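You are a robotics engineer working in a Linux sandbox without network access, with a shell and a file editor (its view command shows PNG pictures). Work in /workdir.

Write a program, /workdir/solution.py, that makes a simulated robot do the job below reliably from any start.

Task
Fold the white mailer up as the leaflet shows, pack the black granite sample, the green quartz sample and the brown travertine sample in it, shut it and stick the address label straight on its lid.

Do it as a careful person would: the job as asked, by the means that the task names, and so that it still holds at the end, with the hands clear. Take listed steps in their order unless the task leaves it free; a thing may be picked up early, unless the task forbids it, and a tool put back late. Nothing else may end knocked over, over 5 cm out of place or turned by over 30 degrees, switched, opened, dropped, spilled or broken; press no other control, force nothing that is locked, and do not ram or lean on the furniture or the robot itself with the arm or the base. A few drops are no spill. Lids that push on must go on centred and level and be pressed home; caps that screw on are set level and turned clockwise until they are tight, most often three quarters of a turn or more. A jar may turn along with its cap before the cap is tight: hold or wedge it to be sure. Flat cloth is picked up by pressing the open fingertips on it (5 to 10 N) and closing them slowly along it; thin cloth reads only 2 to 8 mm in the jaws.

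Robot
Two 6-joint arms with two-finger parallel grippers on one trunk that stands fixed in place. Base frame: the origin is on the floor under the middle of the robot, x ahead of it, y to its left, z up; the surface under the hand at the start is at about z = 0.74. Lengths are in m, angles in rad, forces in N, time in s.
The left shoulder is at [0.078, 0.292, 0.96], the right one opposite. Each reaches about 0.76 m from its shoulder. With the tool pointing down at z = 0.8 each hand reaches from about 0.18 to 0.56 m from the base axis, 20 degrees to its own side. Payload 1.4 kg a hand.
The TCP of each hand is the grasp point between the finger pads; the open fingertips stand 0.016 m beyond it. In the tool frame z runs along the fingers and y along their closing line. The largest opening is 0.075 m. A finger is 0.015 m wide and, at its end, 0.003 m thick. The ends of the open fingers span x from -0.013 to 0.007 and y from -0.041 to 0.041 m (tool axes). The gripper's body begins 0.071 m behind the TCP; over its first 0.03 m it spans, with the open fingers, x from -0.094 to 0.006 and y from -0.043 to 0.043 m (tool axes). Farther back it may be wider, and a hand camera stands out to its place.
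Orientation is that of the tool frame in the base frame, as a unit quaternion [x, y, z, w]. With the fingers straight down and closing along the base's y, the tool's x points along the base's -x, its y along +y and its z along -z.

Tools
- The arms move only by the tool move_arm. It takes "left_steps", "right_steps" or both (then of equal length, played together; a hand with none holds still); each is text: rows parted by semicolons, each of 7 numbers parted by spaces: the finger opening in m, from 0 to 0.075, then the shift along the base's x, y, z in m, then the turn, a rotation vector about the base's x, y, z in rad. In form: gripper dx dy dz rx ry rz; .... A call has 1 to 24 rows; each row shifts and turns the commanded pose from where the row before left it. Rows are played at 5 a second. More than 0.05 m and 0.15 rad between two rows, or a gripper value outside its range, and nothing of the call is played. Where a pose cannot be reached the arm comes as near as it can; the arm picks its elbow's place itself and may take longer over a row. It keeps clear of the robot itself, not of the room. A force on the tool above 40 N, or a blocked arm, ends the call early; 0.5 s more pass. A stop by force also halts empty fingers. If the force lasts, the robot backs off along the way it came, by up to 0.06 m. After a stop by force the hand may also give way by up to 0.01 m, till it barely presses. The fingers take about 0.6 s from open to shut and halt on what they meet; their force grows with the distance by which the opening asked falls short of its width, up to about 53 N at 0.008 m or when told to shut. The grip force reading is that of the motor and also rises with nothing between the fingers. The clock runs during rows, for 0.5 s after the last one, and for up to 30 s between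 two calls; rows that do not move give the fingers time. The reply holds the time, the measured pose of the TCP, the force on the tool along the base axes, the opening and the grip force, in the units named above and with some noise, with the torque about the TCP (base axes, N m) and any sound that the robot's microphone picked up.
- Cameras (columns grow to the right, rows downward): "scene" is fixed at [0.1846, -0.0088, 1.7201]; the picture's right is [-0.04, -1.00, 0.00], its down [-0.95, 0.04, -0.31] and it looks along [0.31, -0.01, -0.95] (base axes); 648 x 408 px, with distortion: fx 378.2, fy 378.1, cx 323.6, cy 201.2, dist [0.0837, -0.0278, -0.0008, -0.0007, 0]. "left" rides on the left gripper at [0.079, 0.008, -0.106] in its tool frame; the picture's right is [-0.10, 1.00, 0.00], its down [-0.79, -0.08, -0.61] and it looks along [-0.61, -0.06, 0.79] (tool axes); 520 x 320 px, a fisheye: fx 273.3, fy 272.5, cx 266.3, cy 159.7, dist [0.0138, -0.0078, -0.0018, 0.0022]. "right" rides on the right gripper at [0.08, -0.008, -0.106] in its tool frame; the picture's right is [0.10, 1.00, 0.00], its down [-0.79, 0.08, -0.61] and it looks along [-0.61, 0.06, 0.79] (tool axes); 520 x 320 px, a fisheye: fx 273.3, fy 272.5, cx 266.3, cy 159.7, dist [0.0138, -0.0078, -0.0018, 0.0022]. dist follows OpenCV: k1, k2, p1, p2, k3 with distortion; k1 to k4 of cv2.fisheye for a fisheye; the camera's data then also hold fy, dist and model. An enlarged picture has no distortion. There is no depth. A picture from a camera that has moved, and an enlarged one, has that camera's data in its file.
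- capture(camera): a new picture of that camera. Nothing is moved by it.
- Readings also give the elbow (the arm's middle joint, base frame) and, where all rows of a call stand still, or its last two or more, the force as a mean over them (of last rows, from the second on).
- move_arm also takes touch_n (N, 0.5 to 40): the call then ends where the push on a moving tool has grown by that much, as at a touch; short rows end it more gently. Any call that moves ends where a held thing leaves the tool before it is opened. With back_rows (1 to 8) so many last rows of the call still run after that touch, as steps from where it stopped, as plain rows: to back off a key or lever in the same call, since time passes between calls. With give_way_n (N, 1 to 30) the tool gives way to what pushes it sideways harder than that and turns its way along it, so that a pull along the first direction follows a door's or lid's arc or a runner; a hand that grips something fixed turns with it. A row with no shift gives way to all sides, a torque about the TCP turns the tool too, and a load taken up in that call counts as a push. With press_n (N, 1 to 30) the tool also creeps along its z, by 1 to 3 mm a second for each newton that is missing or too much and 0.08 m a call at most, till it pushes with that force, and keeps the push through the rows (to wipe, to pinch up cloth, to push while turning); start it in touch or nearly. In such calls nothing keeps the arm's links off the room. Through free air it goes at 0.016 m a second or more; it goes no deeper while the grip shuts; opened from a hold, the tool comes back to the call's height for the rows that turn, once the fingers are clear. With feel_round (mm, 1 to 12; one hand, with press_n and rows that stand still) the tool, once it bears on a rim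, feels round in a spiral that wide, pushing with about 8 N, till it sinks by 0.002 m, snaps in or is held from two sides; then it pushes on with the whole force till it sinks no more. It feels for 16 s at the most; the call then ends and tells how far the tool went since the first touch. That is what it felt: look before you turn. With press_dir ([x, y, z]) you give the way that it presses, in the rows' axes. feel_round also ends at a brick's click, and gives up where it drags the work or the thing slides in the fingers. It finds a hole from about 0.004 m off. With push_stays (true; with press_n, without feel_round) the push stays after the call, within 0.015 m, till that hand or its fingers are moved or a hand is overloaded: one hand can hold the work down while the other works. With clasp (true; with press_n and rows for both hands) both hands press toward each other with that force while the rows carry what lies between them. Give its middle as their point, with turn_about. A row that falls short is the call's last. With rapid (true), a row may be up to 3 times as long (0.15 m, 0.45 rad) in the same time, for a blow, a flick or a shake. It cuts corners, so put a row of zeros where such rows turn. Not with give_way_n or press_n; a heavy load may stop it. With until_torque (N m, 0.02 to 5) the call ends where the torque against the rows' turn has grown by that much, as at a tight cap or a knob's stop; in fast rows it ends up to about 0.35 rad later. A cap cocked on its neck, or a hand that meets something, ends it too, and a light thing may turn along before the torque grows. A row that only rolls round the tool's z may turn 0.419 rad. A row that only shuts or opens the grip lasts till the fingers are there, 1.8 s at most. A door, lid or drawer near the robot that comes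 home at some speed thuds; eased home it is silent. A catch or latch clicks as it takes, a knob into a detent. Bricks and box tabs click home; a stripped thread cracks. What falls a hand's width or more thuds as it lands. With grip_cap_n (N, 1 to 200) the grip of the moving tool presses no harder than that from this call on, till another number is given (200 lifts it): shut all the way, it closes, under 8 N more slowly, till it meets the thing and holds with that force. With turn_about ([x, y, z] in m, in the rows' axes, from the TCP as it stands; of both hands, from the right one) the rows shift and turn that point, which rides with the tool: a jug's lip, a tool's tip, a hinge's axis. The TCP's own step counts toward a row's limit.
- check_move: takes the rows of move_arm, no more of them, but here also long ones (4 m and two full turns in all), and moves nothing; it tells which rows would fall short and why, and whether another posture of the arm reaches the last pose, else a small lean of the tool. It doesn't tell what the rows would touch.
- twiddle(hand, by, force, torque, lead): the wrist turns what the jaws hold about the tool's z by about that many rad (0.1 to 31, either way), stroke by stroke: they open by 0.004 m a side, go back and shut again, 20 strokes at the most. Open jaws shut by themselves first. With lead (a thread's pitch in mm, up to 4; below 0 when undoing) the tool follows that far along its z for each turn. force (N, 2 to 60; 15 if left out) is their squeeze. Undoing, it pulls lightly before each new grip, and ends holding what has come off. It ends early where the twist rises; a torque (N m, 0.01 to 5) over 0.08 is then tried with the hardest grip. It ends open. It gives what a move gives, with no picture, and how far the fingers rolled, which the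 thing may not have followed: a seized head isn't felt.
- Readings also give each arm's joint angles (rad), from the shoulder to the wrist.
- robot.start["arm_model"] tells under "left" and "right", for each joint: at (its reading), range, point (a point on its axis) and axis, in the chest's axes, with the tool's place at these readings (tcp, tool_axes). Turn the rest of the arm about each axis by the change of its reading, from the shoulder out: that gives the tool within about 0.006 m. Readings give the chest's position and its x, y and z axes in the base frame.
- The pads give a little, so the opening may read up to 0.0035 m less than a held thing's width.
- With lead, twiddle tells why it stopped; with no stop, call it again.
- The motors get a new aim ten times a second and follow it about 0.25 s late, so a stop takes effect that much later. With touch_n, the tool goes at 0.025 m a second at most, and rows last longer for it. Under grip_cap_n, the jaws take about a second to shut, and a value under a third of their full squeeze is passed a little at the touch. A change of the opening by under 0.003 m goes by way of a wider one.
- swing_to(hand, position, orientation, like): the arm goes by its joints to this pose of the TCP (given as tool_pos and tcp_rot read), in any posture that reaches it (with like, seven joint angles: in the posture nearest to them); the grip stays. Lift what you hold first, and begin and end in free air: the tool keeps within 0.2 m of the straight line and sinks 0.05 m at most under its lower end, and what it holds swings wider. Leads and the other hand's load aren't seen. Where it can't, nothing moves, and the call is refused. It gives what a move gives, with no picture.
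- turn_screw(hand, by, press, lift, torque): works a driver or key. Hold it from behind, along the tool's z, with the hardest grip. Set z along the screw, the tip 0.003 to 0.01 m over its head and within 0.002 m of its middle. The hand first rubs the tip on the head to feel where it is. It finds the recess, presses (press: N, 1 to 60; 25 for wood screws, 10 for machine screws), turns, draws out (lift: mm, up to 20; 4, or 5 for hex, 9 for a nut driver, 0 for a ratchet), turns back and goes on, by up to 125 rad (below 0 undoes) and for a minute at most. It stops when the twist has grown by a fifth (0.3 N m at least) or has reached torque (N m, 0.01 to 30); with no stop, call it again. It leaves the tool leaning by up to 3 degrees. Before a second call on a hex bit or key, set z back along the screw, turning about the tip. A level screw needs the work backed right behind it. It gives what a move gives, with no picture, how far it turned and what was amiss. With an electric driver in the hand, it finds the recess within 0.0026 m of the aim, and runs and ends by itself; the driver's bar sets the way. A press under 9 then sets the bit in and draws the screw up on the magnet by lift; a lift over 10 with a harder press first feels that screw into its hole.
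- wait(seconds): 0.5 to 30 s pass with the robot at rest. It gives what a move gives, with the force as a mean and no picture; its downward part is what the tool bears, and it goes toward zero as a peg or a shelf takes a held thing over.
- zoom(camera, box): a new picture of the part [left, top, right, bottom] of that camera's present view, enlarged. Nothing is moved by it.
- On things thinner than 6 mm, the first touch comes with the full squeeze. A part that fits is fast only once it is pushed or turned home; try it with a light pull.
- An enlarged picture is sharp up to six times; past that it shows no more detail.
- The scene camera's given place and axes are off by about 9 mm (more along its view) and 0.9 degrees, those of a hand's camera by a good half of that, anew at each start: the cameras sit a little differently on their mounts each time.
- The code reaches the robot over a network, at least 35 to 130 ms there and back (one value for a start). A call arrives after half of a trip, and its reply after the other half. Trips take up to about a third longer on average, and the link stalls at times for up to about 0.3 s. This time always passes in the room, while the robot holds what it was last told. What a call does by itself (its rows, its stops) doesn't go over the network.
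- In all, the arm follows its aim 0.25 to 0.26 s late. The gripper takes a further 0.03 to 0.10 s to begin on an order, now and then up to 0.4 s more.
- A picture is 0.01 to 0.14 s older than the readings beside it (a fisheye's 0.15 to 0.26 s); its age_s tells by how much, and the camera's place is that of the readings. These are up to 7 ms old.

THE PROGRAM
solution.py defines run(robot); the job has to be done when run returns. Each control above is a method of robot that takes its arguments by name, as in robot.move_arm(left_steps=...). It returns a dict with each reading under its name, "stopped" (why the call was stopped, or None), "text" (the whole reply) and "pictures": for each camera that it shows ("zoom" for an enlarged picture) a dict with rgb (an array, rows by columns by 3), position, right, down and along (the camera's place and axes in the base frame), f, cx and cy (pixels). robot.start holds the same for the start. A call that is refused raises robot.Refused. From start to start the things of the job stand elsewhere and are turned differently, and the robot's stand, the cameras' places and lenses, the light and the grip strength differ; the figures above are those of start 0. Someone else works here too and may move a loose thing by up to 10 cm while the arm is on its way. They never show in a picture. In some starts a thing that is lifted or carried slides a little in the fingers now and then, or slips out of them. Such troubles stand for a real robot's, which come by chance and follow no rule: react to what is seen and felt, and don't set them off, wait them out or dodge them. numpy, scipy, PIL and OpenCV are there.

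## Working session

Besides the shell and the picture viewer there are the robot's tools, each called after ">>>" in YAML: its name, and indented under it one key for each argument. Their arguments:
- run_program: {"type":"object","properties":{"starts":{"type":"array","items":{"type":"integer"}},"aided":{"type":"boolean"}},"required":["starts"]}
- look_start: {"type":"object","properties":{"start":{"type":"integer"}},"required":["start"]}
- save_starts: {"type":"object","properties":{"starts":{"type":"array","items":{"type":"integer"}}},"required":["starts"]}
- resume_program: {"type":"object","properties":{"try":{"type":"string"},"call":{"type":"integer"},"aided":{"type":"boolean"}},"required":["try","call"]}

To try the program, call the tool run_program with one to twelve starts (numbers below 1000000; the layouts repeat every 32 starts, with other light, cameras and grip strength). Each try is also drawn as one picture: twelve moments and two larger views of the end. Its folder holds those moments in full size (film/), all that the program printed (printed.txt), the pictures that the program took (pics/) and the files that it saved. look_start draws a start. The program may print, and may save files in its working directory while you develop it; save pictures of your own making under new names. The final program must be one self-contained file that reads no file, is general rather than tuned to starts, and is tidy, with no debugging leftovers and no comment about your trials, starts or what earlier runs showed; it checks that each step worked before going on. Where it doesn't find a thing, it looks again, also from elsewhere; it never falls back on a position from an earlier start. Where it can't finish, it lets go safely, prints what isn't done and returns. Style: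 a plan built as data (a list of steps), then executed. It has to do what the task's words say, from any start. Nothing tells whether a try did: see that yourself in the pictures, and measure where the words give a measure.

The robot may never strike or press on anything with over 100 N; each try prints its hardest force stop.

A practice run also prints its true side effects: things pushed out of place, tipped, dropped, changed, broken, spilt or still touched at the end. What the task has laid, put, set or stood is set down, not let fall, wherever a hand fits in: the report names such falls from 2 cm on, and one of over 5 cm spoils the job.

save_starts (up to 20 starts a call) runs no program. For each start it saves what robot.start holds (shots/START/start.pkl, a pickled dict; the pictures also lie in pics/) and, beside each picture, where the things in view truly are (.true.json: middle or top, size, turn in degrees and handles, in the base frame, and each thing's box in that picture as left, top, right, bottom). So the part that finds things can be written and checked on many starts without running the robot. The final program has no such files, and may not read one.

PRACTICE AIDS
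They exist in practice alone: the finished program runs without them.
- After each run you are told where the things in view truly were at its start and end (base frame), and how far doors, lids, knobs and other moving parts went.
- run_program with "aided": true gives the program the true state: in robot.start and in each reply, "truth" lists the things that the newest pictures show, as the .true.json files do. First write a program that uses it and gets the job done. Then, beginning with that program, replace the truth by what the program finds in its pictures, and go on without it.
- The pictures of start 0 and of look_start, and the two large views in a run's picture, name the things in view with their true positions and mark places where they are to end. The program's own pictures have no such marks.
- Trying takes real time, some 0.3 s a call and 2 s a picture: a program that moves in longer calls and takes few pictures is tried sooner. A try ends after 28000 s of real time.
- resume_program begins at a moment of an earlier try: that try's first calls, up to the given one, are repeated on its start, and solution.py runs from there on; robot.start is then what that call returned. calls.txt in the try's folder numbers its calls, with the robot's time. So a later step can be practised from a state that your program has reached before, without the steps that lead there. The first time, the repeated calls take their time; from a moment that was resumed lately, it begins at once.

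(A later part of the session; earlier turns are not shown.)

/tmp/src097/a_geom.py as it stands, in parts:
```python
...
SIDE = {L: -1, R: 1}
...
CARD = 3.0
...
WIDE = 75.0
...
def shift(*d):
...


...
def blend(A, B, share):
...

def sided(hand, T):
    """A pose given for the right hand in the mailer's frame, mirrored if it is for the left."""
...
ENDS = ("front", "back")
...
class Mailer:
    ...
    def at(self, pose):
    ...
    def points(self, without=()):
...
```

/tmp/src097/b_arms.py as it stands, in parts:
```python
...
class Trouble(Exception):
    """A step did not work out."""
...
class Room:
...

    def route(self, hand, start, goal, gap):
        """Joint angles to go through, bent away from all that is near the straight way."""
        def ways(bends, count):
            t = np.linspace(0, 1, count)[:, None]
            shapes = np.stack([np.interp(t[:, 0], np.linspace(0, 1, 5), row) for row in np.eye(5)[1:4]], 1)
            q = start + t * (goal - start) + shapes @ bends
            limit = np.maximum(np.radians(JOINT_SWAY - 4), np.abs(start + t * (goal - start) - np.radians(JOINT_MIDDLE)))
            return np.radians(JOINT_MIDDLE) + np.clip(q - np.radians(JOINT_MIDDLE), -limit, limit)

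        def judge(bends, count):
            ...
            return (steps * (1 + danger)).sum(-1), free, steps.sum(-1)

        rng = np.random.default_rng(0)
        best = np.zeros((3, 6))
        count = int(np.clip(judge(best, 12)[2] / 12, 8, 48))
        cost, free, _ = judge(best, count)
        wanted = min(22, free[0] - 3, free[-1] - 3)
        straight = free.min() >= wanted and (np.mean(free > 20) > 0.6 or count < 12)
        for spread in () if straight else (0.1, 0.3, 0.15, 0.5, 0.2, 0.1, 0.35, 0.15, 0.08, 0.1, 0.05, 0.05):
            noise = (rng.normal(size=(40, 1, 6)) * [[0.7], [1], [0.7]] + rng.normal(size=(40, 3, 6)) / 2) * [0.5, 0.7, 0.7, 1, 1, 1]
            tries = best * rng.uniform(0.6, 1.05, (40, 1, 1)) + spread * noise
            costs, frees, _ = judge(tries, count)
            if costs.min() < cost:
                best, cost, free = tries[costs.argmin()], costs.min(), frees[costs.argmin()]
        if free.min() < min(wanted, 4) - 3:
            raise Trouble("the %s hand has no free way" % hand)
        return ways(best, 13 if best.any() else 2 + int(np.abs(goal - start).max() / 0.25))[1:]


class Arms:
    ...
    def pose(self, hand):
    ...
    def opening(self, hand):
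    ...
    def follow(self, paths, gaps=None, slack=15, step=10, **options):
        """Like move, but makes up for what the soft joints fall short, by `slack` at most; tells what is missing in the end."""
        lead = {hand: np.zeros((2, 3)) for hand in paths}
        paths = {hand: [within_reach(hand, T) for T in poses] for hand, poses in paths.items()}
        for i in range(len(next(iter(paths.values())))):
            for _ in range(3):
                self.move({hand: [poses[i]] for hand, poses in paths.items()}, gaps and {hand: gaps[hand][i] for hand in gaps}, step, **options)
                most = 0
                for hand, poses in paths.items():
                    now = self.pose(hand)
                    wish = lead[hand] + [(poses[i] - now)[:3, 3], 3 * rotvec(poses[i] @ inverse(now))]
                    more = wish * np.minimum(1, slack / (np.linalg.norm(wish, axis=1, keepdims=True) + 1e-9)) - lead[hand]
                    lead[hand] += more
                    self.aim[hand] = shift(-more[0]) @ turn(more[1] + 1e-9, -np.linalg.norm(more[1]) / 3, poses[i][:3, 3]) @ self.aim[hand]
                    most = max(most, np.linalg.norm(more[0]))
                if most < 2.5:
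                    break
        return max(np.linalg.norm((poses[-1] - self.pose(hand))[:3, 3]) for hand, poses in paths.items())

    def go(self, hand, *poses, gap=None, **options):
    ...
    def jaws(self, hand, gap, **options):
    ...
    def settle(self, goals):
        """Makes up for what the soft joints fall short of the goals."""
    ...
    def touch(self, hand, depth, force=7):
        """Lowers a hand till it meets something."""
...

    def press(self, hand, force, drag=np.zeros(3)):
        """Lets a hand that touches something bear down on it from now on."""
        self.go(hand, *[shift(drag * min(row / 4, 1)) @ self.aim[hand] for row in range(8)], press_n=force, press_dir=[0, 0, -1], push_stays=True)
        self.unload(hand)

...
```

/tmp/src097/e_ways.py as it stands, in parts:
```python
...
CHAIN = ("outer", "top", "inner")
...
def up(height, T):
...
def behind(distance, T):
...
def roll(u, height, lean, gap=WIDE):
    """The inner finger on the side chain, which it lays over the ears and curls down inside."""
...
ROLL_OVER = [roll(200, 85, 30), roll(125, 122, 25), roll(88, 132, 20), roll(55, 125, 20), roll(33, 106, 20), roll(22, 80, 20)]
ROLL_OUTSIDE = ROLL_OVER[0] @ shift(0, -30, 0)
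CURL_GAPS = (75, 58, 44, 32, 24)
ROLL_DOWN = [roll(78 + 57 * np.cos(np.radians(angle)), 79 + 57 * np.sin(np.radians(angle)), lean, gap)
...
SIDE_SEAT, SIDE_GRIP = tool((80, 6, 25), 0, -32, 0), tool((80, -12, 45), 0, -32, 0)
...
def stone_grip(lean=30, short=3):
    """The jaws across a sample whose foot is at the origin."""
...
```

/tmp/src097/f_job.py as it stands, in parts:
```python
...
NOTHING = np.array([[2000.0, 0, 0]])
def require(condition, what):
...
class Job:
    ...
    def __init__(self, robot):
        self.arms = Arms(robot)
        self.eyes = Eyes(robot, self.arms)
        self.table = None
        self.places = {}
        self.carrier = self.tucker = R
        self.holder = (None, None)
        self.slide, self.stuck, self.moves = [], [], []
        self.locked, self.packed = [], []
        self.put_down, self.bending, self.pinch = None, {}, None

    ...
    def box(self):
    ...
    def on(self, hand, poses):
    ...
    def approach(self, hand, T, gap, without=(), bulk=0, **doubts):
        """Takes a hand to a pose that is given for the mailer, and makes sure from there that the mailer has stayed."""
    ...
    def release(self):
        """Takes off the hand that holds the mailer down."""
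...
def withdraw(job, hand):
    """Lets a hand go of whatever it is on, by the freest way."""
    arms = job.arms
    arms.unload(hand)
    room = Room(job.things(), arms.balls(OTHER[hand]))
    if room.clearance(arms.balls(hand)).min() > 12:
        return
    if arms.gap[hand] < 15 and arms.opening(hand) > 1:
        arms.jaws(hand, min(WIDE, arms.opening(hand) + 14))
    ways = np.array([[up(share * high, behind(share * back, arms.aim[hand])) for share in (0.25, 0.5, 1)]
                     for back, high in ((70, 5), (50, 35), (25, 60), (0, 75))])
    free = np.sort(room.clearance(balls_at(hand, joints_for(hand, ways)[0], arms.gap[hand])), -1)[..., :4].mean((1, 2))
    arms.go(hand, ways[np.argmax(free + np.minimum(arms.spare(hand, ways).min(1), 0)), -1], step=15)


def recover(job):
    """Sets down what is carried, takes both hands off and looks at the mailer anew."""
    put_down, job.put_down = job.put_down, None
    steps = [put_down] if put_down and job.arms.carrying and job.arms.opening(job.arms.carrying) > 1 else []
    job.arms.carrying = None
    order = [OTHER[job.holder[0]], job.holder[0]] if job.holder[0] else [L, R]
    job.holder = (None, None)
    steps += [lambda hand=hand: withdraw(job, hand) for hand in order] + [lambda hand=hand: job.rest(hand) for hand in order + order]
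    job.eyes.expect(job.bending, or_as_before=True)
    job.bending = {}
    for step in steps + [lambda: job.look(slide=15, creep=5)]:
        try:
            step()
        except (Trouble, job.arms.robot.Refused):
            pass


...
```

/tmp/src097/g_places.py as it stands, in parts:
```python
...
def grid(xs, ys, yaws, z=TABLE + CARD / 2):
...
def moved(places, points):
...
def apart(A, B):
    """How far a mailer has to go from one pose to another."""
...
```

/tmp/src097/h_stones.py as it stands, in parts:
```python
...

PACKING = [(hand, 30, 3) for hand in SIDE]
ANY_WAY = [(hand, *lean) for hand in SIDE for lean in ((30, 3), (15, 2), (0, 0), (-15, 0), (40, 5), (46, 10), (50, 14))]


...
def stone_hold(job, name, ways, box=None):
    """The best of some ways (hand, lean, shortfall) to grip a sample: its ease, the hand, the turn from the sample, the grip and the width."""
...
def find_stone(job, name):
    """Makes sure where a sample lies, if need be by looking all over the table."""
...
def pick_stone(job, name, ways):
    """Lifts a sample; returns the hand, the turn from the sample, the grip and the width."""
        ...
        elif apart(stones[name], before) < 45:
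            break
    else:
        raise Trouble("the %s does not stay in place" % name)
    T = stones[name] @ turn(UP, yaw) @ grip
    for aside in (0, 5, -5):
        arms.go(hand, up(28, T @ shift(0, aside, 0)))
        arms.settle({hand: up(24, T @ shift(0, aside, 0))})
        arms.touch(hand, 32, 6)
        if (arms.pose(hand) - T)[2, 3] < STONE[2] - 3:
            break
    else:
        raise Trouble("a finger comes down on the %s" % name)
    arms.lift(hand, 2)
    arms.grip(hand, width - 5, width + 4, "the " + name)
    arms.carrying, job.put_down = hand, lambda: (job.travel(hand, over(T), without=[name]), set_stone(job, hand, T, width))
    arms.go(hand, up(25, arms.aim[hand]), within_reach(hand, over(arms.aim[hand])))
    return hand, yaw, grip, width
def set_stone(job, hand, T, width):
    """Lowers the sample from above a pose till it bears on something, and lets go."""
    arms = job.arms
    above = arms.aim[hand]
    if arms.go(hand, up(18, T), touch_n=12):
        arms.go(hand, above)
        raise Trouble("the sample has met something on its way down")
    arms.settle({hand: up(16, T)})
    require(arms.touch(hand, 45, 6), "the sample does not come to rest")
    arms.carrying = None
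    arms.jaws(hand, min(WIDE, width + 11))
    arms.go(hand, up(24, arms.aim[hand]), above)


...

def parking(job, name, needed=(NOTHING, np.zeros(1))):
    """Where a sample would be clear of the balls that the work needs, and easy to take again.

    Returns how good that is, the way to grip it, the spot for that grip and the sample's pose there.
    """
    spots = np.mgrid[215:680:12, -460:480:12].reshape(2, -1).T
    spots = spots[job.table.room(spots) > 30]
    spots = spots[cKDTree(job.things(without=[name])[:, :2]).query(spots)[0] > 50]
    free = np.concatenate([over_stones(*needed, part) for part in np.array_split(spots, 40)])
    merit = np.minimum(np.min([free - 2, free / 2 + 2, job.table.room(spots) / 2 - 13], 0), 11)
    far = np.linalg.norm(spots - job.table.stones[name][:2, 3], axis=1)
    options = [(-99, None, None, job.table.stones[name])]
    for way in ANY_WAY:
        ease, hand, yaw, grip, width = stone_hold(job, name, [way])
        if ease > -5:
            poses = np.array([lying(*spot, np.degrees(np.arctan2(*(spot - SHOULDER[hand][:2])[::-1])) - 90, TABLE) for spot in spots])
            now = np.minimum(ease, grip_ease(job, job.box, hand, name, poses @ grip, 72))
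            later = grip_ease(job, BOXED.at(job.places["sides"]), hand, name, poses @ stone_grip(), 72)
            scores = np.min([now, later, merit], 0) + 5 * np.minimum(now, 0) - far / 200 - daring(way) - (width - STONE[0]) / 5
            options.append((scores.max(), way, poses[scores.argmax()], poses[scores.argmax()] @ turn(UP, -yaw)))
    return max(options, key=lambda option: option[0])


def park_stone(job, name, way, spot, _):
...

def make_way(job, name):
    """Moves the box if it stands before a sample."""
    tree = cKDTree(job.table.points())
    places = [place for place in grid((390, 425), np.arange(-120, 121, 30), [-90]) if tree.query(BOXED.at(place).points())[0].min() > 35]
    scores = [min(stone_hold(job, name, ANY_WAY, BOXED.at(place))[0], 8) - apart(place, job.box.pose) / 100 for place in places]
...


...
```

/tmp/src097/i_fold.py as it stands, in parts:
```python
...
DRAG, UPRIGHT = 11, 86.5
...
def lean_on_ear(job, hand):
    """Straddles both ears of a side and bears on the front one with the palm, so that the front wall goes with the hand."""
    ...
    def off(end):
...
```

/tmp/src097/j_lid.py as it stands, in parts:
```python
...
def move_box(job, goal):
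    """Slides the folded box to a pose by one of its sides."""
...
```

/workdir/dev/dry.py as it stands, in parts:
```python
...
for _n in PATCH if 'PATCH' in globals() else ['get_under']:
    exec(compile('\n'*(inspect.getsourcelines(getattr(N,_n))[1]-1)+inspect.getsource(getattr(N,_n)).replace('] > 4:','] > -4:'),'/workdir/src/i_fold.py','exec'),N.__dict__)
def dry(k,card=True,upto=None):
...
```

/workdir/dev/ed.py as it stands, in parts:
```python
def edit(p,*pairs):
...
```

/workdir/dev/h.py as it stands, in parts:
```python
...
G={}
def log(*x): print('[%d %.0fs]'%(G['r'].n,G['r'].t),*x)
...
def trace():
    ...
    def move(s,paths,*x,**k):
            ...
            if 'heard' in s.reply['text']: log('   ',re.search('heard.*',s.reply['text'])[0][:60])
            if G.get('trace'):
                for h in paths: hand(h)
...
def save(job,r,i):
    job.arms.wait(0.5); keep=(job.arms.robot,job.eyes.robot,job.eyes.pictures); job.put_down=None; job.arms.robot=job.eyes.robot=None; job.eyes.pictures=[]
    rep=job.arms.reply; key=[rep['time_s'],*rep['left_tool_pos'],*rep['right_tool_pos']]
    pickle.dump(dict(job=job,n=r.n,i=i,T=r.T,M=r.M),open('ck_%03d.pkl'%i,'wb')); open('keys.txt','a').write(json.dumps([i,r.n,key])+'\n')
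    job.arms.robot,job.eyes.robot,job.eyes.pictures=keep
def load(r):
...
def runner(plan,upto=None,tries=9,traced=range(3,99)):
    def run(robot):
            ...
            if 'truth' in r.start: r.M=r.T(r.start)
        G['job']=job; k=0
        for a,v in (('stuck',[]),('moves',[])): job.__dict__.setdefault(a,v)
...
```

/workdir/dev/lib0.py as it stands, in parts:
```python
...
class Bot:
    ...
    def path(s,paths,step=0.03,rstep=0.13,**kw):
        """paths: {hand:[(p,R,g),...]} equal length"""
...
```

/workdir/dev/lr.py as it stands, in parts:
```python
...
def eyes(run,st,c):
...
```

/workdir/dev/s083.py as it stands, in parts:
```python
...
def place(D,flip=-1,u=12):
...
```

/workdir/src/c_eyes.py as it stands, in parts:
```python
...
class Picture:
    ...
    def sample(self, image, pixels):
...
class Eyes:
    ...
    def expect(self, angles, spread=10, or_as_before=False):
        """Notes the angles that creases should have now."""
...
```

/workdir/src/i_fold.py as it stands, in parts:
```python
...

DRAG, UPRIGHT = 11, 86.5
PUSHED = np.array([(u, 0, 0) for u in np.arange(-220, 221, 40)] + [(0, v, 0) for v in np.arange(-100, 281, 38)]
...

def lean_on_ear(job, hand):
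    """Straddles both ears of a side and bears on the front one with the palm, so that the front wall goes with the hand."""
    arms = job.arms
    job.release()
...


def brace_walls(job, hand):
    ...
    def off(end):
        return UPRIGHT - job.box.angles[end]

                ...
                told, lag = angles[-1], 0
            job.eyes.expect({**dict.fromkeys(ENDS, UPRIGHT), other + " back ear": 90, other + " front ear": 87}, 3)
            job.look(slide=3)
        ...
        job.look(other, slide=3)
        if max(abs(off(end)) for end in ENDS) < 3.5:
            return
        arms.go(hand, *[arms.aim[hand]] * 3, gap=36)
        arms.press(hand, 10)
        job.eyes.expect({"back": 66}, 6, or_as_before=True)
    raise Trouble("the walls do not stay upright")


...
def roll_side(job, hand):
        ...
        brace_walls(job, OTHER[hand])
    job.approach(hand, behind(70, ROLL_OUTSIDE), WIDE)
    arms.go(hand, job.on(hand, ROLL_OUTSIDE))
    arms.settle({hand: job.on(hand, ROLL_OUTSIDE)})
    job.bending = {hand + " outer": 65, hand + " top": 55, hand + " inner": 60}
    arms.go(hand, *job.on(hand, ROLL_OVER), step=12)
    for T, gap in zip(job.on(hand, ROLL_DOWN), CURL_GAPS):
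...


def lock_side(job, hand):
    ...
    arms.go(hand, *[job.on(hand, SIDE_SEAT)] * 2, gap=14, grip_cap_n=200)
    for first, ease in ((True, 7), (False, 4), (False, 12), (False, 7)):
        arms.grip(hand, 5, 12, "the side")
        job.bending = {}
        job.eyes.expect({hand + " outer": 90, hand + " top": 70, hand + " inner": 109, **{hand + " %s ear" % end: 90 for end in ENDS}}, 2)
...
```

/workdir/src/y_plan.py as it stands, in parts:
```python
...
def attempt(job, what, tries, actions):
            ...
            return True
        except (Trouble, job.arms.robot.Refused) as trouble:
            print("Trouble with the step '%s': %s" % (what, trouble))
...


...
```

```bash
cd /workdir; show(){ awk -v a=$2 -v b=$3 '{n=substr($1,2)+0} n>=a&&n<=b' runs/097_start$1/log.txt | grep -v '   T ' | cut -c1-170; }; for x in "102 74 100" "109 68 92" "110 56 80"; do echo "== $x"; show $x; done
```

```text
== 102 74 100
[75 129s]     R (365 271 807) d (-0 -1 1 -0 -0 -0) F (3 3 -0) g69.9
[76 129s] stone brown right True (371 317) err(8 11 -1)
[77 130s]     R (369 303 770) d (-1 -1 2 0 -0 0) F (-4 -6 0) g69.9
[78 131s]     R (370 304 764) d (0 0 0 -0 -0 -0) F (-4 -7 1) g69.9
[79 132s]     R (369 303 757) d (0 0 0 -0 0 -0) F (2 3 -1) g69.9
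[80 133s]     R (364 304 768) d (-0 -0 0 -0 0 -0) F (5 7 -2) g69.9
[81 134s]     R (364 305 765) d (0 1 1 0 -0 0) F (-3 -6 2) g69.9
[82 135s]     R (364 305 761) d (0 0 0 -0 -0 -0) F (2 3 -1) g69.9
[83 136s]     R (375 304 771) d (1 1 3 0 -0 -0) F (-3 -4 2) g69.9
[84 136s]     R (373 302 763) d (-1 -1 -1 -0 0 -0) F (-3 -6 1) g69.9
[85 138s]     R (373 303 753) d (0 0 0 0 -0 0) F (2 3 -1) g69.9
[85 138s] TROUBLE a finger comes down on the brown travertine sample clear_stones:160 park_stone:117 pick_stone:67
[85 138s]     L (280 439 921) d (-0 -1 1 -0 0 -0) F (1 0 1) g56.5
[85 138s]     R (373 303 753) d (0 0 0 0 -0 0) F (2 3 -1) g69.9
[87 140s]     R (372 284 828) d (1 0 -1 -0 0 -0) F (1 2 0) g69.9
[89 147s]     R (279 -442 921) d (-1 -2 1 0 -0 0) F (3 -2 1) g69.9
[90 147s] look  0.94  (320 8 -87)  | err (5 1 -0)  0.1s
[90 147s] == 30 survey cpu27 wall298
[91 147s] look  0.94  (320 8 -87)  | err (5 1 -0)  0.1s
[93 147s] label 1.84 1.00 (440 -207 -68) err(4 2 0)
[94 147s] == 31 choose_places cpu29 wall307
[94 147s] table (193 -348) (883 372) leaflet 686 carrier right stuck [] slide 2 start(390 150 -102) twist(20 -40 0) topple(310 15 -8) sides(360 195 -90) br>r50(647 -244) 
[94 147s] == 32 clear_stones cpu41 wall320
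[96 170s]     R (365 274 806) d (-0 0 -0 -0 -0 -0) F (-2 -3 1) g69.9
[97 170s] stone brown right True (370 316) err(7 10 -1)
[98 172s]     R (368 303 768) d (-0 1 -0 0 -0 -0) F (-3 -7 2) g69.9
[99 172s]     R (368 301 764) d (0 -1 -0 -0 0 0) F (-4 -6 2) g69.9
[100 174s]     R (368 302 750) d (0 0 0 -0 0 0) F (-3 -6 1) g69.9
== 109 68 92
[68 104s]     L (598 415 756) d (1 0 -0 0 -0 -0) F (-6 -1 0) g44.6
[69 106s]     L (598 416 746) d (0 0 0 -0 -0 0) F (-3 -1 -1) g44.6
[70 107s]     L (600 416 745) d (1 -0 -1 0 -0 0) F (-2 0 -0) g55.7
[71 108s]     L (586 412 809) d (3 -1 -3 0 -0 -0) F (3 1 -1) g55.7
[72 112s]     L (263 336 816) d (-1 -0 1 -0 -0 0) F (1 -0 0) g69.6
[73 112s] stone black left True (263 338) err(-1 -2 -2)
[74 114s]     L (262 337 771) d (-1 -1 3 -0 -0 0) F (-0 -1 2) g69.6
[75 114s]     L (264 338 763) d (0 -0 -1 0 0 0) F (-1 -0 2) g69.6
[76 116s]     L (263 339 740) d (0 0 0 0 0 0) F (1 0 1) g69.6
[77 117s]     L (263 339 741) d (-0 0 -1 0 -0 0) F (0 -0 -2) g69.6
[78 119s]     L (263 340 741) d (0 0 -0 -0 -0 0) F (1 0 1) g0.0
[78 119s] TROUBLE the left hand has missed the black granite sample clear_stones:160 park_stone:117 pick_stone:69 grip:295
[78 119s]     L (263 340 741) d (0 0 -0 -0 -0 0) F (1 0 1) g0.0
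[78 119s]     R (279 -440 919) d (-0 1 0 0 -0 0) F (0 0 0) g74.9
[80 121s]     L (262 338 825) d (-1 -1 -2 -0 0 -0) F (1 0 -2) g0.0
[81 123s]     L (279 439 920) d (-1 -1 0 0 0 -0) F (0 0 1) g0.0
[82 123s] look  0.98  (384 168 -117)  | err (-2 -4 -0)  0.1s
[82 123s] == 30 survey cpu21 wall286
[83 123s] look  0.98  (384 168 -117)  | err (-2 -4 -0)  0.1s
[85 123s] label 1.84 1.00 (498 -151 -121) err(-6 -4 -1)
[86 123s] == 31 choose_places cpu23 wall295
[86 123s] table (217 -255) (925 465) leaflet 714 carrier right stuck [] slide 2 start(350 30 -90) twist(20 0 0) topple(325 60 4) sides(375 165 -95) bl>l0(503 428)
[86 123s] == 32 clear_stones cpu29 wall303
[87 134s]     L (294 416 817) d (1 1 2 -0 0 0) F (2 1 1) g70.1
[88 134s] stone black left True (292 417) err(-2 -2 0)
[89 135s]     L (293 417 769) d (1 -0 1 -0 0 0) F (-2 -1 0) g70.1
[90 136s]     L (292 417 764) d (0 -0 0 0 -0 0) F (-0 -0 1) g70.1
[91 138s]     L (291 418 741) d (0 0 0 0 -0 0) F (1 0 1) g70.1
[92 138s]     L (291 418 743) d (-0 0 -0 0 -0 -0) F (2 -1 -0) g70.1
== 110 56 80
[56 79s] look  0.97  (465 -46 -112)  | err (-6 -3 -0)  0.1s
[58 79s] label 1.91 1.00 (607 -306 -103) err(-10 -3 0)
[59 79s] == 31 choose_places cpu11 wall218
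[59 79s] table (310 -408) (1024 315) leaflet 812 carrier right stuck [] slide 0 start(459 -49 -113) twist(20 40 0) topple(370 -60 -20) sides(375 -45 -90) bl>l30(647 260)
[59 79s] == 32 clear_stones cpu14 wall225
[60 89s]     L (356 162 813) d (-2 2 1 0 0 -1) F (-0 2 2) g69.9
[61 89s] stone black left True (364 161) err(-38 -19 -1)
[62 90s]     L (361 162 769) d (-0 1 1 0 -0 0) F (0 -1 1) g69.9
[63 91s]     L (361 161 764) d (0 -0 0 -0 -0 -0) F (0 -1 1) g69.9
[64 93s]     L (362 163 740) d (0 0 0 0 0 -0) F (0 -2 -1) g69.9
[65 94s]     L (362 163 741) d (0 -1 -1 -0 -0 -0) F (1 -0 -1) g69.9
[66 95s]     L (361 162 740) d (-0 -1 -1 0 -0 -0) F (-0 -0 -0) g0.0
[66 95s] TROUBLE the left hand has missed the black granite sample clear_stones:160 park_stone:117 pick_stone:69 grip:295
[66 95s]     L (361 162 740) d (-0 -1 -1 0 -0 -0) F (-0 -0 -0) g0.0
[66 95s]     R (280 -440 919) d (-0 -1 0 -0 -0 0) F (-1 1 -1) g75.0
[68 97s]     L (349 160 821) d (1 -0 -1 -0 0 -0) F (1 1 -2) g0.0
[69 100s]     L (278 441 921) d (-2 1 1 0 0 0) F (-2 -0 -2) g0.0
[70 100s] look  0.97  (465 -46 -112)  | err (-6 -3 -0)  0.2s
[70 100s] == 30 survey cpu15 wall248
[71 100s] look  0.97  (465 -46 -112)  | err (-6 -3 -0)  0.2s
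[73 100s] label 1.91 1.00 (607 -306 -103) err(-10 -3 0)
[74 100s] == 31 choose_places cpu17 wall257
[74 100s] table (310 -408) (1024 315) leaflet 812 carrier right stuck [] slide 0 start(459 -49 -113) twist(20 40 0) topple(355 -15 -8) sides(375 -45 -90) bl>l30(647 260)
[74 100s] == 32 clear_stones cpu21 wall260
[75 110s]     L (438 197 813) d (3 -0 2 -0 -0 -1) F (0 -0 1) g69.9
[76 110s] stone black left True (447 200) err(-4 -4 -1)
[77 111s]     L (446 200 770) d (2 -0 2 -0 -0 -0) F (1 -0 1) g69.9
[78 112s]     L (444 200 764) d (-0 -0 0 -0 -0 -0) F (0 -0 2) g69.9
[79 114s]     L (444 200 740) d (0 0 0 0 -0 0) F (0 -1 0) g69.9
[80 114s]     L (444 200 740) d (1 -0 -1 0 -0 -0) F (-0 0 -2) g69.9
```

```bash
cd /workdir; show(){ awk -v a=$2 -v b=$3 '{n=substr($1,2)+0} n>=a&&n<=b' runs/097_start$1/log.txt | grep -v '   T ' | cut -c1-150; }; grep -h 'table (' runs/097_start97/log.txt; for x in "97 384 403" "102 380 442" ; do echo "== $x"; show $x; done
```

```text
[57 79s] table (316 -450) (1027 273) leaflet 812 carrier left stuck [] slide 0 start(439 -78 -91) twist(20 0 0) topple(325 -15 4) sides(405 -45 -90) bl>l30(599 224)
== 97 384 403
[384 662s] stone brown scene True (725 88) err(-6 2 1)
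[386 670s]     L (692 91 807) d (-0 -0 1 -0 0 -0) F (-4 1 1) g69.6
[387 670s] stone brown left True (724 87) err(-7 1 -2)
[388 672s]     L (711 88 769) d (0 -0 1 -0 -0 0) F (-8 2 1) g69.6
[389 673s]     L (710 89 765) d (-0 -0 1 -0 0 0) F (-4 2 1) g69.6
[390 674s]     L (709 88 753) d (0 0 0 -0 0 -0) F (4 -2 -0) g69.6
[391 675s]     L (712 93 767) d (1 -0 -1 0 -0 -0) F (0 -0 -1) g69.6
[392 676s]     L (711 94 765) d (-1 0 1 0 -0 -0) F (8 -2 -3) g69.6
[393 677s]     L (710 94 758) d (0 0 0 -0 0 -0) F (4 -1 -1) g69.6
[394 678s]     L (711 83 772) d (2 -1 4 -0 -0 0) F (-5 2 1) g69.6
[395 678s]     L (709 84 763) d (-1 0 -1 -0 0 -0) F (-5 1 1) g69.6
[396 680s]     L (709 84 752) d (0 0 0 0 0 -0) F (3 -2 -1) g69.6
[397 680s]     L (709 84 754) d (0 0 -1 -0 0 0) F (-1 0 -1) g69.6
[398 682s]     L (709 85 755) d (0 1 1 0 -0 0) F (2 -1 -0) g0.0
[398 682s] TROUBLE the left hand has missed the brown travertine sample pack_stone:183 park_stone:117 pick_stone:69 grip:295
[398 682s]     L (709 85 755) d (0 1 1 0 -0 0) F (2 -1 -0) g0.0
[398 682s]     R (280 -441 920) d (0 0 0 0 -0 -0) F (1 0 0) g33.7
[400 684s]     L (710 85 830) d (1 1 1 0 -0 0) F (8 -4 -2) g0.0
[401 689s]     L (280 440 921) d (0 0 1 0 0 -0) F (2 2 1) g0.0
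[402 689s] look  0.75  (426 -40 -84) front=86 back=86 LO=90 LT=89 LI=91 LBE=89 LFE=90 RO=90 RT=87 RI=93 RBE=89 RFE=89 | err (-4 1 -0) front:-2 0.2s
[402 689s] == 90 pack_stone brown travertine sample cpu58 wall1568
[403 689s] stone brown scene True (767 46) err(-7 3 2)
[403 689s] TROUBLE the brown travertine sample cannot be gripped pack_stone:184 pick_stone:48 require:11
[403 689s]     L (280 440 921) d (0 0 1 0 0 -0) F (2 2 1) g0.0
[403 689s]     R (280 -441 920) d (0 0 -0 -0 0 -0) F (0 -0 1) g33.7
== 102 380 442
[380 700s]     L (372 280 750) d (4 0 -13 0 -1 0) F (-6 -0 19) g9.2
[381 701s]     L (372 280 749) d (0 0 -0 -0 -0 -0) F (-3 -1 14) g8.4
[382 702s]     R (377 124 753) d (2 5 3 2 -1 -0) F (1 1 2) g34.4
[383 704s]     R (351 120 856) d (1 2 -2 1 -0 -0) F (-1 -1 -2) g34.4
[384 705s] ck 70
[384 705s] == 70 pack_stone black granite sample cpu82 wall1597
[385 706s]     L (373 280 750) d (1 -0 0 -0 -0 -0) F (-2 0 10) g34.4
[386 708s]     L (343 277 853) d (-5 -1 -4 -0 1 0) F (0 1 -2) g34.4
[387 708s] stone black scene True (545 -287) err(0 2 -0)
[388 711s]     L (280 441 921) d (-0 1 1 0 -0 0) F (-1 -1 -1) g34.4
[389 717s]     R (532 -287 815) d (3 -0 3 -0 -0 -0) F (-4 1 0) g70.3
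[390 717s] stone black right True (546 -289) err(-25 6 -0)
[391 719s]     R (543 -288 769) d (0 1 1 -0 0 -0) F (-2 1 1) g70.3
[392 720s]     R (544 -290 765) d (1 -1 1 0 -0 -0) F (1 0 1) g70.3
[393 722s]     R (543 -291 742) d (0 0 0 0 0 -0) F (-0 0 2) g70.3
[394 722s]     R (544 -290 742) d (0 1 -2 -0 -0 -0) F (2 -0 -0) g70.3
[395 724s]     R (544 -290 742) d (0 1 -1 -0 -0 0) F (1 0 -0) g0.0
[395 724s] TROUBLE the right hand has missed the black granite sample pack_stone:184 pick_stone:69 grip:295
[395 724s]     L (280 441 921) d (-0 1 1 0 -0 0) F (-1 -2 0) g34.4
[395 724s]     R (544 -290 742) d (0 1 -1 -0 -0 0) F (1 0 -0) g0.0
[397 726s]     R (531 -290 823) d (0 -1 -1 0 -0 -0) F (0 0 -1) g0.0
[398 729s]     R (280 -439 919) d (0 1 -1 0 -0 -0) F (2 -0 -0) g0.0
[399 729s] look  0.77  (369 204 -85) front=85 back=86 LO=90 LT=88 LI=92 LBE=90 LFE=89 RO=90 RT=84 RI=95 RBE=90 RFE=89 | err (4 0 -0)  0.2s
[399 729s] == 70 pack_stone black granite sample cpu85 wall1638
[400 729s] stone black scene False (546 -289) err(-73 17 -0)
[401 729s] look  0.79  (369 204 -85) front=85 back=86 LO=90 LT=88 LI=92 LBE=90 LFE=89 RO=90 RT=84 RI=95 RBE=90 RFE=89 | err (3 0 -0)  0.2s
[403 736s]     R (590 -309 809) d (-2 -1 2 -1 1 0) F (-2 0 2) g70.1
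[404 736s] stone black right True (626 -302) err(7 4 3)
[405 737s]     R (613 -305 769) d (-3 -1 1 -0 0 -0) F (-3 1 1) g70.1
[406 738s]     R (617 -304 764) d (1 -0 0 -0 0 0) F (-4 -1 2) g70.1
[407 740s]     R (618 -303 744) d (0 0 0 -0 0 0) F (-2 0 2) g70.1
[408 741s]     R (618 -303 745) d (1 -0 -1 -0 -0 -0) F (-0 0 0) g70.1
[409 742s]     R (618 -303 745) d (0 -0 -1 -0 -0 0) F (1 -0 0) g44.7
[410 743s]     R (599 -309 810) d (-1 -2 -4 -0 0 -0) F (2 1 -2) g44.7
[411 744s]     R (545 -293 806) d (-2 -1 -1 -0 1 0) F (2 -0 -2) g44.7
[412 747s]     R (562 -292 758) d (-3 -0 0 -0 1 0) F (-4 -0 1) g44.7
[413 748s]     R (565 -292 756) d (-0 0 0 0 0 0) F (-1 0 -0) g44.7
[414 749s]     R (570 -292 744) d (0 0 0 0 -0 0) F (-3 -1 2) g44.7
[415 751s]     R (570 -292 743) d (0 -0 -1 0 -0 0) F (-3 1 4) g55.6
[416 752s]     R (546 -292 807) d (-1 1 -0 0 -0 -0) F (1 0 -2) g55.6
[417 753s]     R (560 -289 812) d (-0 1 -0 0 -0 -0) F (-4 -1 1) g69.7
[418 753s] stone black right True (574 -291) err(2 2 1)
[419 754s]     R (570 -292 770) d (-1 -1 2 -0 -0 -0) F (-5 -0 1) g69.7
[420 755s]     R (572 -291 763) d (1 0 -1 0 0 0) F (-3 -1 2) g69.7
[421 757s]     R (572 -291 742) d (0 0 0 0 -0 0) F (-1 0 1) g69.7
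[422 758s]     R (572 -291 742) d (0 -0 -2 0 -0 -0) F (-1 0 0) g69.7
[423 759s]     R (572 -290 742) d (-0 0 -2 -0 0 -0) F (-1 -1 1) g44.5
[424 760s]     R (557 -292 812) d (-3 -1 -4 -0 1 -0) F (2 0 -3) g44.5
[424 760s] TROUBLE the right hand cannot take a pose pack_stone:186 approach:60 travel:42 travel:264
[424 760s]     L (280 441 921) d (-0 -0 -0 0 0 -0) F (-0 -0 -1) g34.4
[424 760s]     R (557 -292 812) d (-3 -1 -4 -0 1 -0) F (2 0 -3) g44.5
[426 761s]     R (558 -291 812) d (-1 0 0 0 0 0) F (-2 0 -1) g44.5
[427 764s]     R (569 -290 760) d (-2 1 2 0 0 0) F (-3 -0 -1) g44.5
[428 765s]     R (572 -291 756) d (1 0 0 -0 -0 -0) F (-2 0 0) g44.5
[429 766s]     R (572 -291 742) d (0 0 0 -0 -0 -0) F (-3 -1 0) g44.5
[430 768s]     R (573 -292 742) d (1 -1 0 0 -1 -0) F (1 -0 2) g56.7
[431 769s]     R (562 -290 811) d (4 1 -1 0 -1 -0) F (2 -0 -2) g56.5
[432 772s]     R (281 -439 920) d (1 1 0 -0 -0 -0) F (3 0 0) g56.5
[433 772s] look  0.79  (369 204 -85) front=85 back=86 LO=90 LT=88 LI=92 LBE=90 LFE=89 RO=90 RT=84 RI=95 RBE=90 RFE=89 | err (3 1 -0)  0.2s
[433 772s] == 70 pack_stone black granite sample cpu89 wall1712
[434 772s] stone black scene True (571 -290) err(0 2 1)
[435 776s]     R (552 -291 812) d (-4 -1 0 0 0 0) F (-4 -1 0) g69.5
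[436 776s] stone black right True (575 -291) err(4 1 1)
[437 777s]     R (568 -291 769) d (-4 0 1 0 0 0) F (-0 0 1) g69.5
[438 778s]     R (572 -292 764) d (-0 -1 -0 0 -0 0) F (-2 -0 0) g69.5
[439 780s]     R (574 -292 742) d (0 0 0 -0 0 -0) F (1 0 2) g69.5
[440 781s]     R (574 -292 743) d (0 0 -2 -0 0 0) F (1 0 0) g69.5
[441 782s]     R (574 -292 743) d (0 0 -1 0 -0 -0) F (-1 -1 0) g44.5
[442 784s]     R (559 -294 812) d (-2 -2 -3 -0 1 -0) F (3 0 -1) g44.5
[442 784s] TROUBLE the right hand cannot take a pose pack_stone:186 approach:60 travel:42 travel:264
[442 784s]     L (280 441 921) d (0 0 -0 0 -0 -0) F (0 0 0) g34.4
[442 784s]     R (559 -294 812) d (-2 -2 -3 -0 1 -0) F (3 0 -1) g44.5
```

```bash
cd /workdir; show(){ awk -v a=$2 -v b=$3 '{n=substr($1,2)+0} n>=a&&n<=b' runs/097_start$1/log.txt | grep -v '   T ' | cut -c1-130; }; for x in "107 504 514" "108 342 350" "109 500 507" "97 338 344"; do echo "== $x"; show $x; done; grep 'stone green' runs/097_start108/log.txt;  python3 dev/bx.py 097 107 262 277
```

```text
== 107 504 514
[504 827s]     L (633 177 815) d (2 1 3 0 -0 -0) F (4 -0 1) g69.6
[505 827s] stone green left True (654 174) err(-5 -5 1)
[506 829s]     L (650 175 771) d (-1 1 3 0 -0 0) F (7 -1 -2) g69.6
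[507 830s]     L (652 174 765) d (1 -0 1 0 -0 0) F (-5 1 1) g69.6
[508 831s]     L (651 174 755) d (0 0 0 -0 0 0) F (0 1 -1) g69.6
[509 832s]     L (652 179 769) d (0 -0 1 -0 0 -0) F (8 -2 -0) g69.6
[510 833s]     L (651 179 763) d (-0 -0 -1 -0 0 0) F (-4 1 1) g69.6
[511 834s]     L (653 179 756) d (0 0 0 -0 -0 -0) F (-2 0 -1) g69.6
[512 835s]     L (650 170 767) d (-0 0 -1 0 0 -0) F (-1 0 -2) g69.6
[513 836s]     L (651 169 768) d (1 -1 4 0 -0 -0) F (4 0 0) g69.6
[514 837s]     L (651 169 765) d (0 0 0 -0 -0 0) F (0 0 -0) g69.6
[514 837s] TROUBLE a finger comes down on the green quartz sample pack_stone:184 pick_stone:67
[514 837s]     L (651 169 765) d (0 0 0 -0 -0 0) F (0 0 -0) g69.6
[514 837s]     R (279 -442 923) d (-1 -2 2 -0 -0 -0) F (-0 0 -1) g34.5
== 108 342 350
[342 596s] ck 80
[342 596s] == 80 pack_stone green quartz sample cpu48 wall1359
[343 596s] stone green scene True (487 260) err(-3 -1 0)
[344 602s]     L (478 246 813) d (-1 -1 1 -0 -0 0) F (0 -1 -0) g70.3
[345 602s] stone green left True (484 263) err(38 13 0)
[346 604s]     L (482 261 771) d (0 0 3 -0 -0 0) F (-2 0 1) g70.3
[347 604s]     L (481 260 763) d (-1 -0 -1 -0 0 -0) F (3 -1 -1) g70.3
[348 606s]     L (482 261 742) d (0 0 0 -0 -0 0) F (2 -1 0) g70.3
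[349 607s]     L (482 261 743) d (-0 -0 -1 0 0 0) F (2 -1 -0) g70.3
[350 609s]     L (482 260 743) d (-0 -1 -1 0 -0 -0) F (-0 -0 -0) g0.0
[350 609s] TROUBLE the left hand has missed the green quartz sample pack_stone:184 pick_stone:69 grip:295
[350 609s]     L (482 260 743) d (-0 -1 -1 0 -0 -0) F (-0 -0 -0) g0.0
[350 609s]     R (279 -440 921) d (-1 -0 1 -0 0 -1) F (-0 -0 1) g34.4
== 109 500 507
[500 812s]     L (580 280 814) d (2 1 2 0 -0 0) F (-3 0 -0) g70.6
[501 812s] stone brown left True (593 291) err(-4 -6 -2)
[502 814s]     L (593 290 771) d (2 1 3 0 -0 0) F (-3 -0 1) g70.6
[503 815s]     L (591 289 765) d (0 0 1 0 -0 0) F (1 -0 2) g70.6
[504 817s]     L (590 289 741) d (0 0 0 -0 0 0) F (-1 0 1) g70.6
[505 818s]     L (590 289 742) d (-0 0 -1 -0 0 0) F (0 -0 -1) g70.6
[506 819s]     L (590 289 744) d (0 0 0 -0 0 -0) F (-0 1 0) g44.6
[507 820s]     L (581 281 813) d (1 0 -2 -0 0 0) F (6 0 -2) g44.6
[507 820s] TROUBLE the left hand has no free way pack_stone:186 approach:60 travel:42 travel:267 route:152
[507 820s]     L (581 281 813) d (0 0 0 0 0 0) F (6 0 -2) g44.6
[507 820s]     R (278 -439 921) d (-2 1 1 -0 0 -0) F (0 -1 1) g34.3
== 97 338 344
[338 597s] stone green left True (615 99) err(-5 3 2)
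[339 598s]     L (611 101 772) d (-1 1 4 -0 0 -0) F (-7 2 1) g74.9
[340 599s]     L (611 99 764) d (-0 -0 0 -0 0 0) F (0 0 0) g74.9
[341 600s]     L (611 98 752) d (0 0 0 0 0 0) F (2 0 -0) g74.9
[342 601s]     L (612 99 754) d (1 1 -1 -0 -0 0) F (1 0 -1) g74.9
[343 602s]     L (612 100 754) d (1 1 -0 0 -0 0) F (5 -1 0) g59.1
[344 604s]     L (601 102 823) d (0 0 0 -0 -0 -0) F (2 -1 0) g0.0
[344 604s] TROUBLE stopped in row 3 (left hand): the held thing left the tool; the commanded pose is now the measured one pack_sto
[344 604s]     L (601 102 823) d (0 0 0 -0 -0 -0) F (2 -1 0) g0.0
[344 604s]     R (280 -441 920) d (-0 -1 -0 -1 -0 -0) F (0 0 -0) g33.7
[342 596s] == 80 pack_stone green quartz sample cpu48 wall1359
[343 596s] stone green scene True (487 260) err(-3 -1 0)
[345 602s] stone green left True (484 263) err(38 13 0)
[354 614s] == 80 pack_stone green quartz sample cpu50 wall1392
[355 614s] stone green scene False (484 263) err(86 24 0)
[359 620s] stone green left True (394 242) err(-4 3 0)
262 R(32 -15 14) d(0 0 0 0) F(0 0 1) g0 | front=78 back=67 P=397 72 742 -86 0 0
263 R(32 -16 2) d(0 0 0 0) F(1 -1 2) g0 |
264 R(33 -17 0) d(0 -1 -3 1) F(5 0 18) g0 |
265 L(-151 -103 104) d(0 1 0 0) F(0 -1 0) g0 |
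267 look l 0.86  (397 73 -86) err (-6 -3 -0)  0.3s
268 L(-150 -105 102) d(0 0 0 0) F(0 0 0) g0 |
269 L(-113 -92 22) d(0 -1 0 0) F(0 -1 1) g0 |
270 L(-115 -91 14) d(-1 0 0 0) F(2 -1 2) g0 |
271 L(-50 -22 20) d(0 19 0 4) F(-4 -1 2) g0 | front=75 back=61 LFE=60
273 L(-104 -38 14) d(0 1 -1 0) F(1 1 -1) g0 | front=71 LFE=26
274 L(-145 -53 106) d(-1 -2 -1 1) F(0 1 -2) g0 | front=69 LFE=44
276 look l 0.93  (398 73 -87) err (-6 -3 -0)  1.8s
276 TROUBLE the left front ear has not stayed in fold_ear:216 require:11
276 L(-144 -54 106) d(-1 -2 -1 1) F(0 1 -2) g0 R(32 -18 0) d(-1 1 0 0) F(7 -1 19) g0 |
```

```bash
cd /workdir; python3 - <<'E'
import sys; sys.path.insert(0,'dev')
from ed import edit
edit('src/b_arms.py' if 'def route' in open('src/b_arms.py').read() else 'src/a_geom.py',
(('        for spread in () if straight else','        return ways(best, 13'),'''        for _ in range(0 if straight else 4):
            for spread in (0.1, 0.3, 0.15, 0.5, 0.2, 0.1, 0.35, 0.15, 0.08, 0.1, 0.05, 0.05):
                noise = (rng.normal(size=(40, 1, 6)) * [[0.7], [1], [0.7]] + rng.normal(size=(40, 3, 6)) / 2) * [0.5, 0.7, 0.7, 1, 1, 1]
                tries = best * rng.uniform(0.6, 1.05, (40, 1, 1)) + spread * noise
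                costs, frees, _ = judge(tries, count)
                if costs.min() < cost:
                    best, cost, free = tries[costs.argmin()], costs.min(), frees[costs.argmin()]
            if free.min() > min(wanted, 6):
                break
        if free.min() < min(wanted, 4) - 3:
            raise Trouble("the %s hand has no free way" % hand)
'''),
('''    def press(self, hand, force, drag''','''    def land(self, hand, level):
        """Lowers a hand onto something hard at about that level; the joints' friction may feel like a touch on the way."""
        for _ in range(5):
            before = self.pose(hand)[2, 3]
            if not self.touch(hand, before - level + 14, 6):
                return False
            if self.pose(hand)[2, 3] < level + 3.5 or self.pose(hand)[2, 3] > before - 1.5:
                break
        return True

    def press(self, hand, force, drag'''))
edit('src/h_stones.py',
('''        arms.touch(hand, 32, 6)
        if (arms.pose(hand) - T)[2, 3] < STONE[2] - 3:''','''        arms.land(hand, T[2, 3])
        if (arms.pose(hand) - T)[2, 3] < STONE[2] - 5:'''),
('''    require(arms.touch(hand, 45, 6), "the sample does not come to rest")''','''    require(arms.land(hand, T[2, 3]) or arms.touch(hand, 18, 6), "the sample does not come to rest")'''),
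('''PACKING = [(hand, 30, 3) for hand in SIDE]
''','''PACKING = [(hand, 30, 3) for hand in SIDE]
OVER_BOX, IN_BOX = shift(0, -8, 115), shift(0, 2, CARD / 2)
'''),
('def parking(job, name, needed=(NOTHING, np.zeros(1))):','def parking(job, name, needed=(NOTHING, np.zeros(1)), ways=ANY_WAY):'),
('''    for way in ANY_WAY:
        ease, hand''','''    for way in ways:
        ease, hand'''),
(('def make_way(job, name):',None),'''def reaching(job, ways, place):
    """Those ways to grip a sample whose hand can lay it in a box at that place."""
    spare = {hand: job.arms.spare(hand, place @ sided(hand, np.array([OVER_BOX, IN_BOX]) @ stone_grip())).min() for hand in SIDE}
    return [way for way in ways if spare[way[0]] >= min(3, max(spare.values()))]


def make_way(job, name):
    """Moves the box if it stands before a sample, or too far from the hand that can take the sample."""
    def ease(place):
        return min(stone_hold(job, name, reaching(job, ANY_WAY, place), BOXED.at(place))[0], 8) - apart(place, job.box.pose) / 100

    def room(poses):
        return tree.query(moved(np.array(poses), BOXED.points()))[0].min()

    tree, here = cKDTree(job.table.points()), job.box.pose
    places = [place for place in grid((360, 390, 425), np.arange(-120, 121, 30), [-90])
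              if room([place]) > 25 and room([blend(here, place, share) for share in (0.2, 0.4, 0.6, 0.8)]) > min(15, room([here]) - 3)]
    best = max([here] + places, key=ease)
    if ease(best) > ease(here) + 1:
        move_box(job, best)


def pack_stone(job, name):
    """Lays a sample in the middle of the mailer, on those that are in it already."""
    job.release()
    find_stone(job, name)
    if stone_hold(job, name, reaching(job, ANY_WAY, job.box.pose))[0] < 0:
        make_way(job, name)
    job.places["sides"], packing = job.box.pose, reaching(job, PACKING, job.box.pose)
    ease = stone_hold(job, name, packing)[0]
    if ease < 3:
        score, *move = parking(job, name, ways=reaching(job, ANY_WAY, job.box.pose))
        if score > np.clip(8 * ease, -90, 0):
            park_stone(job, name, *move)
    hand, _, grip, width = pick_stone(job, name, packing)
    job.approach(hand, OVER_BOX @ grip, 0, without=[name], bulk=22)
    set_stone(job, hand, job.on(hand, up(STONE[2] * len(job.packed), IN_BOX) @ grip), width)
    job.packed.append(name)
    del job.table.stones[name]
'''))
edit('src/f_job.py',
('''    if arms.gap[hand] < 15 and arms.opening(hand) > 1:
        arms.jaws(hand, min(WIDE, arms.opening(hand) + 14))''','''    if arms.gap[hand] < 30 and arms.opening(hand) > 1:
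        arms.jaws(hand, np.clip(arms.opening(hand) + 14, 36 * (arms.opening(hand) > 5), WIDE))'''))
edit('src/i_fold.py',
('DRAG, UPRIGHT = 11, 86.5','DRAG, UPRIGHT = 11, {"front": 85, "back": 86.5}'),
('return UPRIGHT - job.box.angles[end]','return UPRIGHT[end] - job.box.angles[end]'),
('''    lean_on_ear(job, hand)
    for _ in range(3):
        job.approach(other''','''    for _ in range(3):
        lean_on_ear(job, hand)
        job.approach(other'''),
('{**dict.fromkeys(ENDS, UPRIGHT), other','{**UPRIGHT, other'),
('''        if max(abs(off(end)) for end in ENDS) < 3.5:
            return
        arms.go(hand, *[arms.aim[hand]] * 3, gap=36)
        arms.press(hand, 10)
        job.eyes.expect({"back": 66}, 6, or_as_before=True)
''','''        if all(82.5 < job.box.angles[end] < 91.5 for end in ENDS):
            return
        job.release()
        job.eyes.expect({"front": 72, "back": 66}, 6, or_as_before=True)
'''),
(('    job.approach(hand, behind(70, ROLL_OUTSIDE), WIDE)','    job.bending = {hand + " outer": 65'),'''    curled = sum(job.box.angles[hand + " " + name] for name in CHAIN) > 112
    outside, *way = ROLL_AGAIN if curled else [ROLL_OUTSIDE] + ROLL_OVER
    job.approach(hand, behind(70, outside), WIDE)
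    arms.go(hand, job.on(hand, outside))
    arms.settle({hand: job.on(hand, outside)})
'''),
('arms.go(hand, *job.on(hand, ROLL_OVER), step=12)','arms.go(hand, *job.on(hand, way), step=12)'),
('''    for first, ease in ((True, 7), (False, 4), (False, 12), (False, 7)):
        arms.grip(hand, 5, 12, "the side")
''','''    for out in (4, 8):
        arms.jaws(hand, 0, grip_cap_n=200)
        if arms.opening(hand) < 12:
            break
        arms.jaws(hand, 30)
        arms.follow({hand: [job.on(hand, shift(out, 0, 0) @ SIDE_SEAT)]}, slack=12)
    for first, ease in ((True, 7), (False, 4), (False, 12), (False, 7)):
        arms.grip(hand, 5, 12, "the side")
'''))
edit('src/e_ways.py',('CURL_GAPS = ','ROLL_AGAIN = [roll(150, 100, 40), roll(110, 100, 40), roll(70, 102, 38), roll(35, 98, 32), ROLL_OVER[-1]]\nCURL_GAPS = '))
edit('src/y_plan.py',('except (Trouble, job.arms.robot.Refused) as trouble:','except job.troubles as trouble:'))
edit('src/f_job.py',('except (Trouble, job.arms.robot.Refused):','except job.troubles:'),
('''        self.table = None
''','''        self.troubles = (Trouble, robot.Refused, ValueError, LookupError, cv2.error)
        self.table = None
'''))
edit('dev/h.py',("            if G.get('trace'):","            for l in s.reply['text'].split('\\n'):\n                if 'short by' in l: log('    SHORT',l[:260])\n            if G.get('trace'):"),
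("job.put_down=None; job.arms.robot=","job.put_down=job.troubles=None; job.arms.robot="),
("    job.arms.robot,job.eyes.robot,job.eyes.pictures=keep","    job.arms.robot,job.eyes.robot,job.eyes.pictures=keep; job.troubles=(Trouble,r.Refused)"),
("G['job']=job; k=0","G['job']=job; k=0; job.troubles=(Trouble,r.Refused)"))
E
grep -n "LinAlgError" -r src; python3 -c "import numpy as np; print(np.linalg.LinAlgError.__mro__)"; cat solution.py; cd dev; python3 -c "from h import *"
```

```text
(<class 'numpy.linalg.LinAlgError'>, <class 'ValueError'>, <class 'Exception'>, <class 'BaseException'>, <class 'object'>)
import sys; sys.path.insert(0,'/workdir/dev')
from h import *
run=runner(PLAN,tries=3)
```

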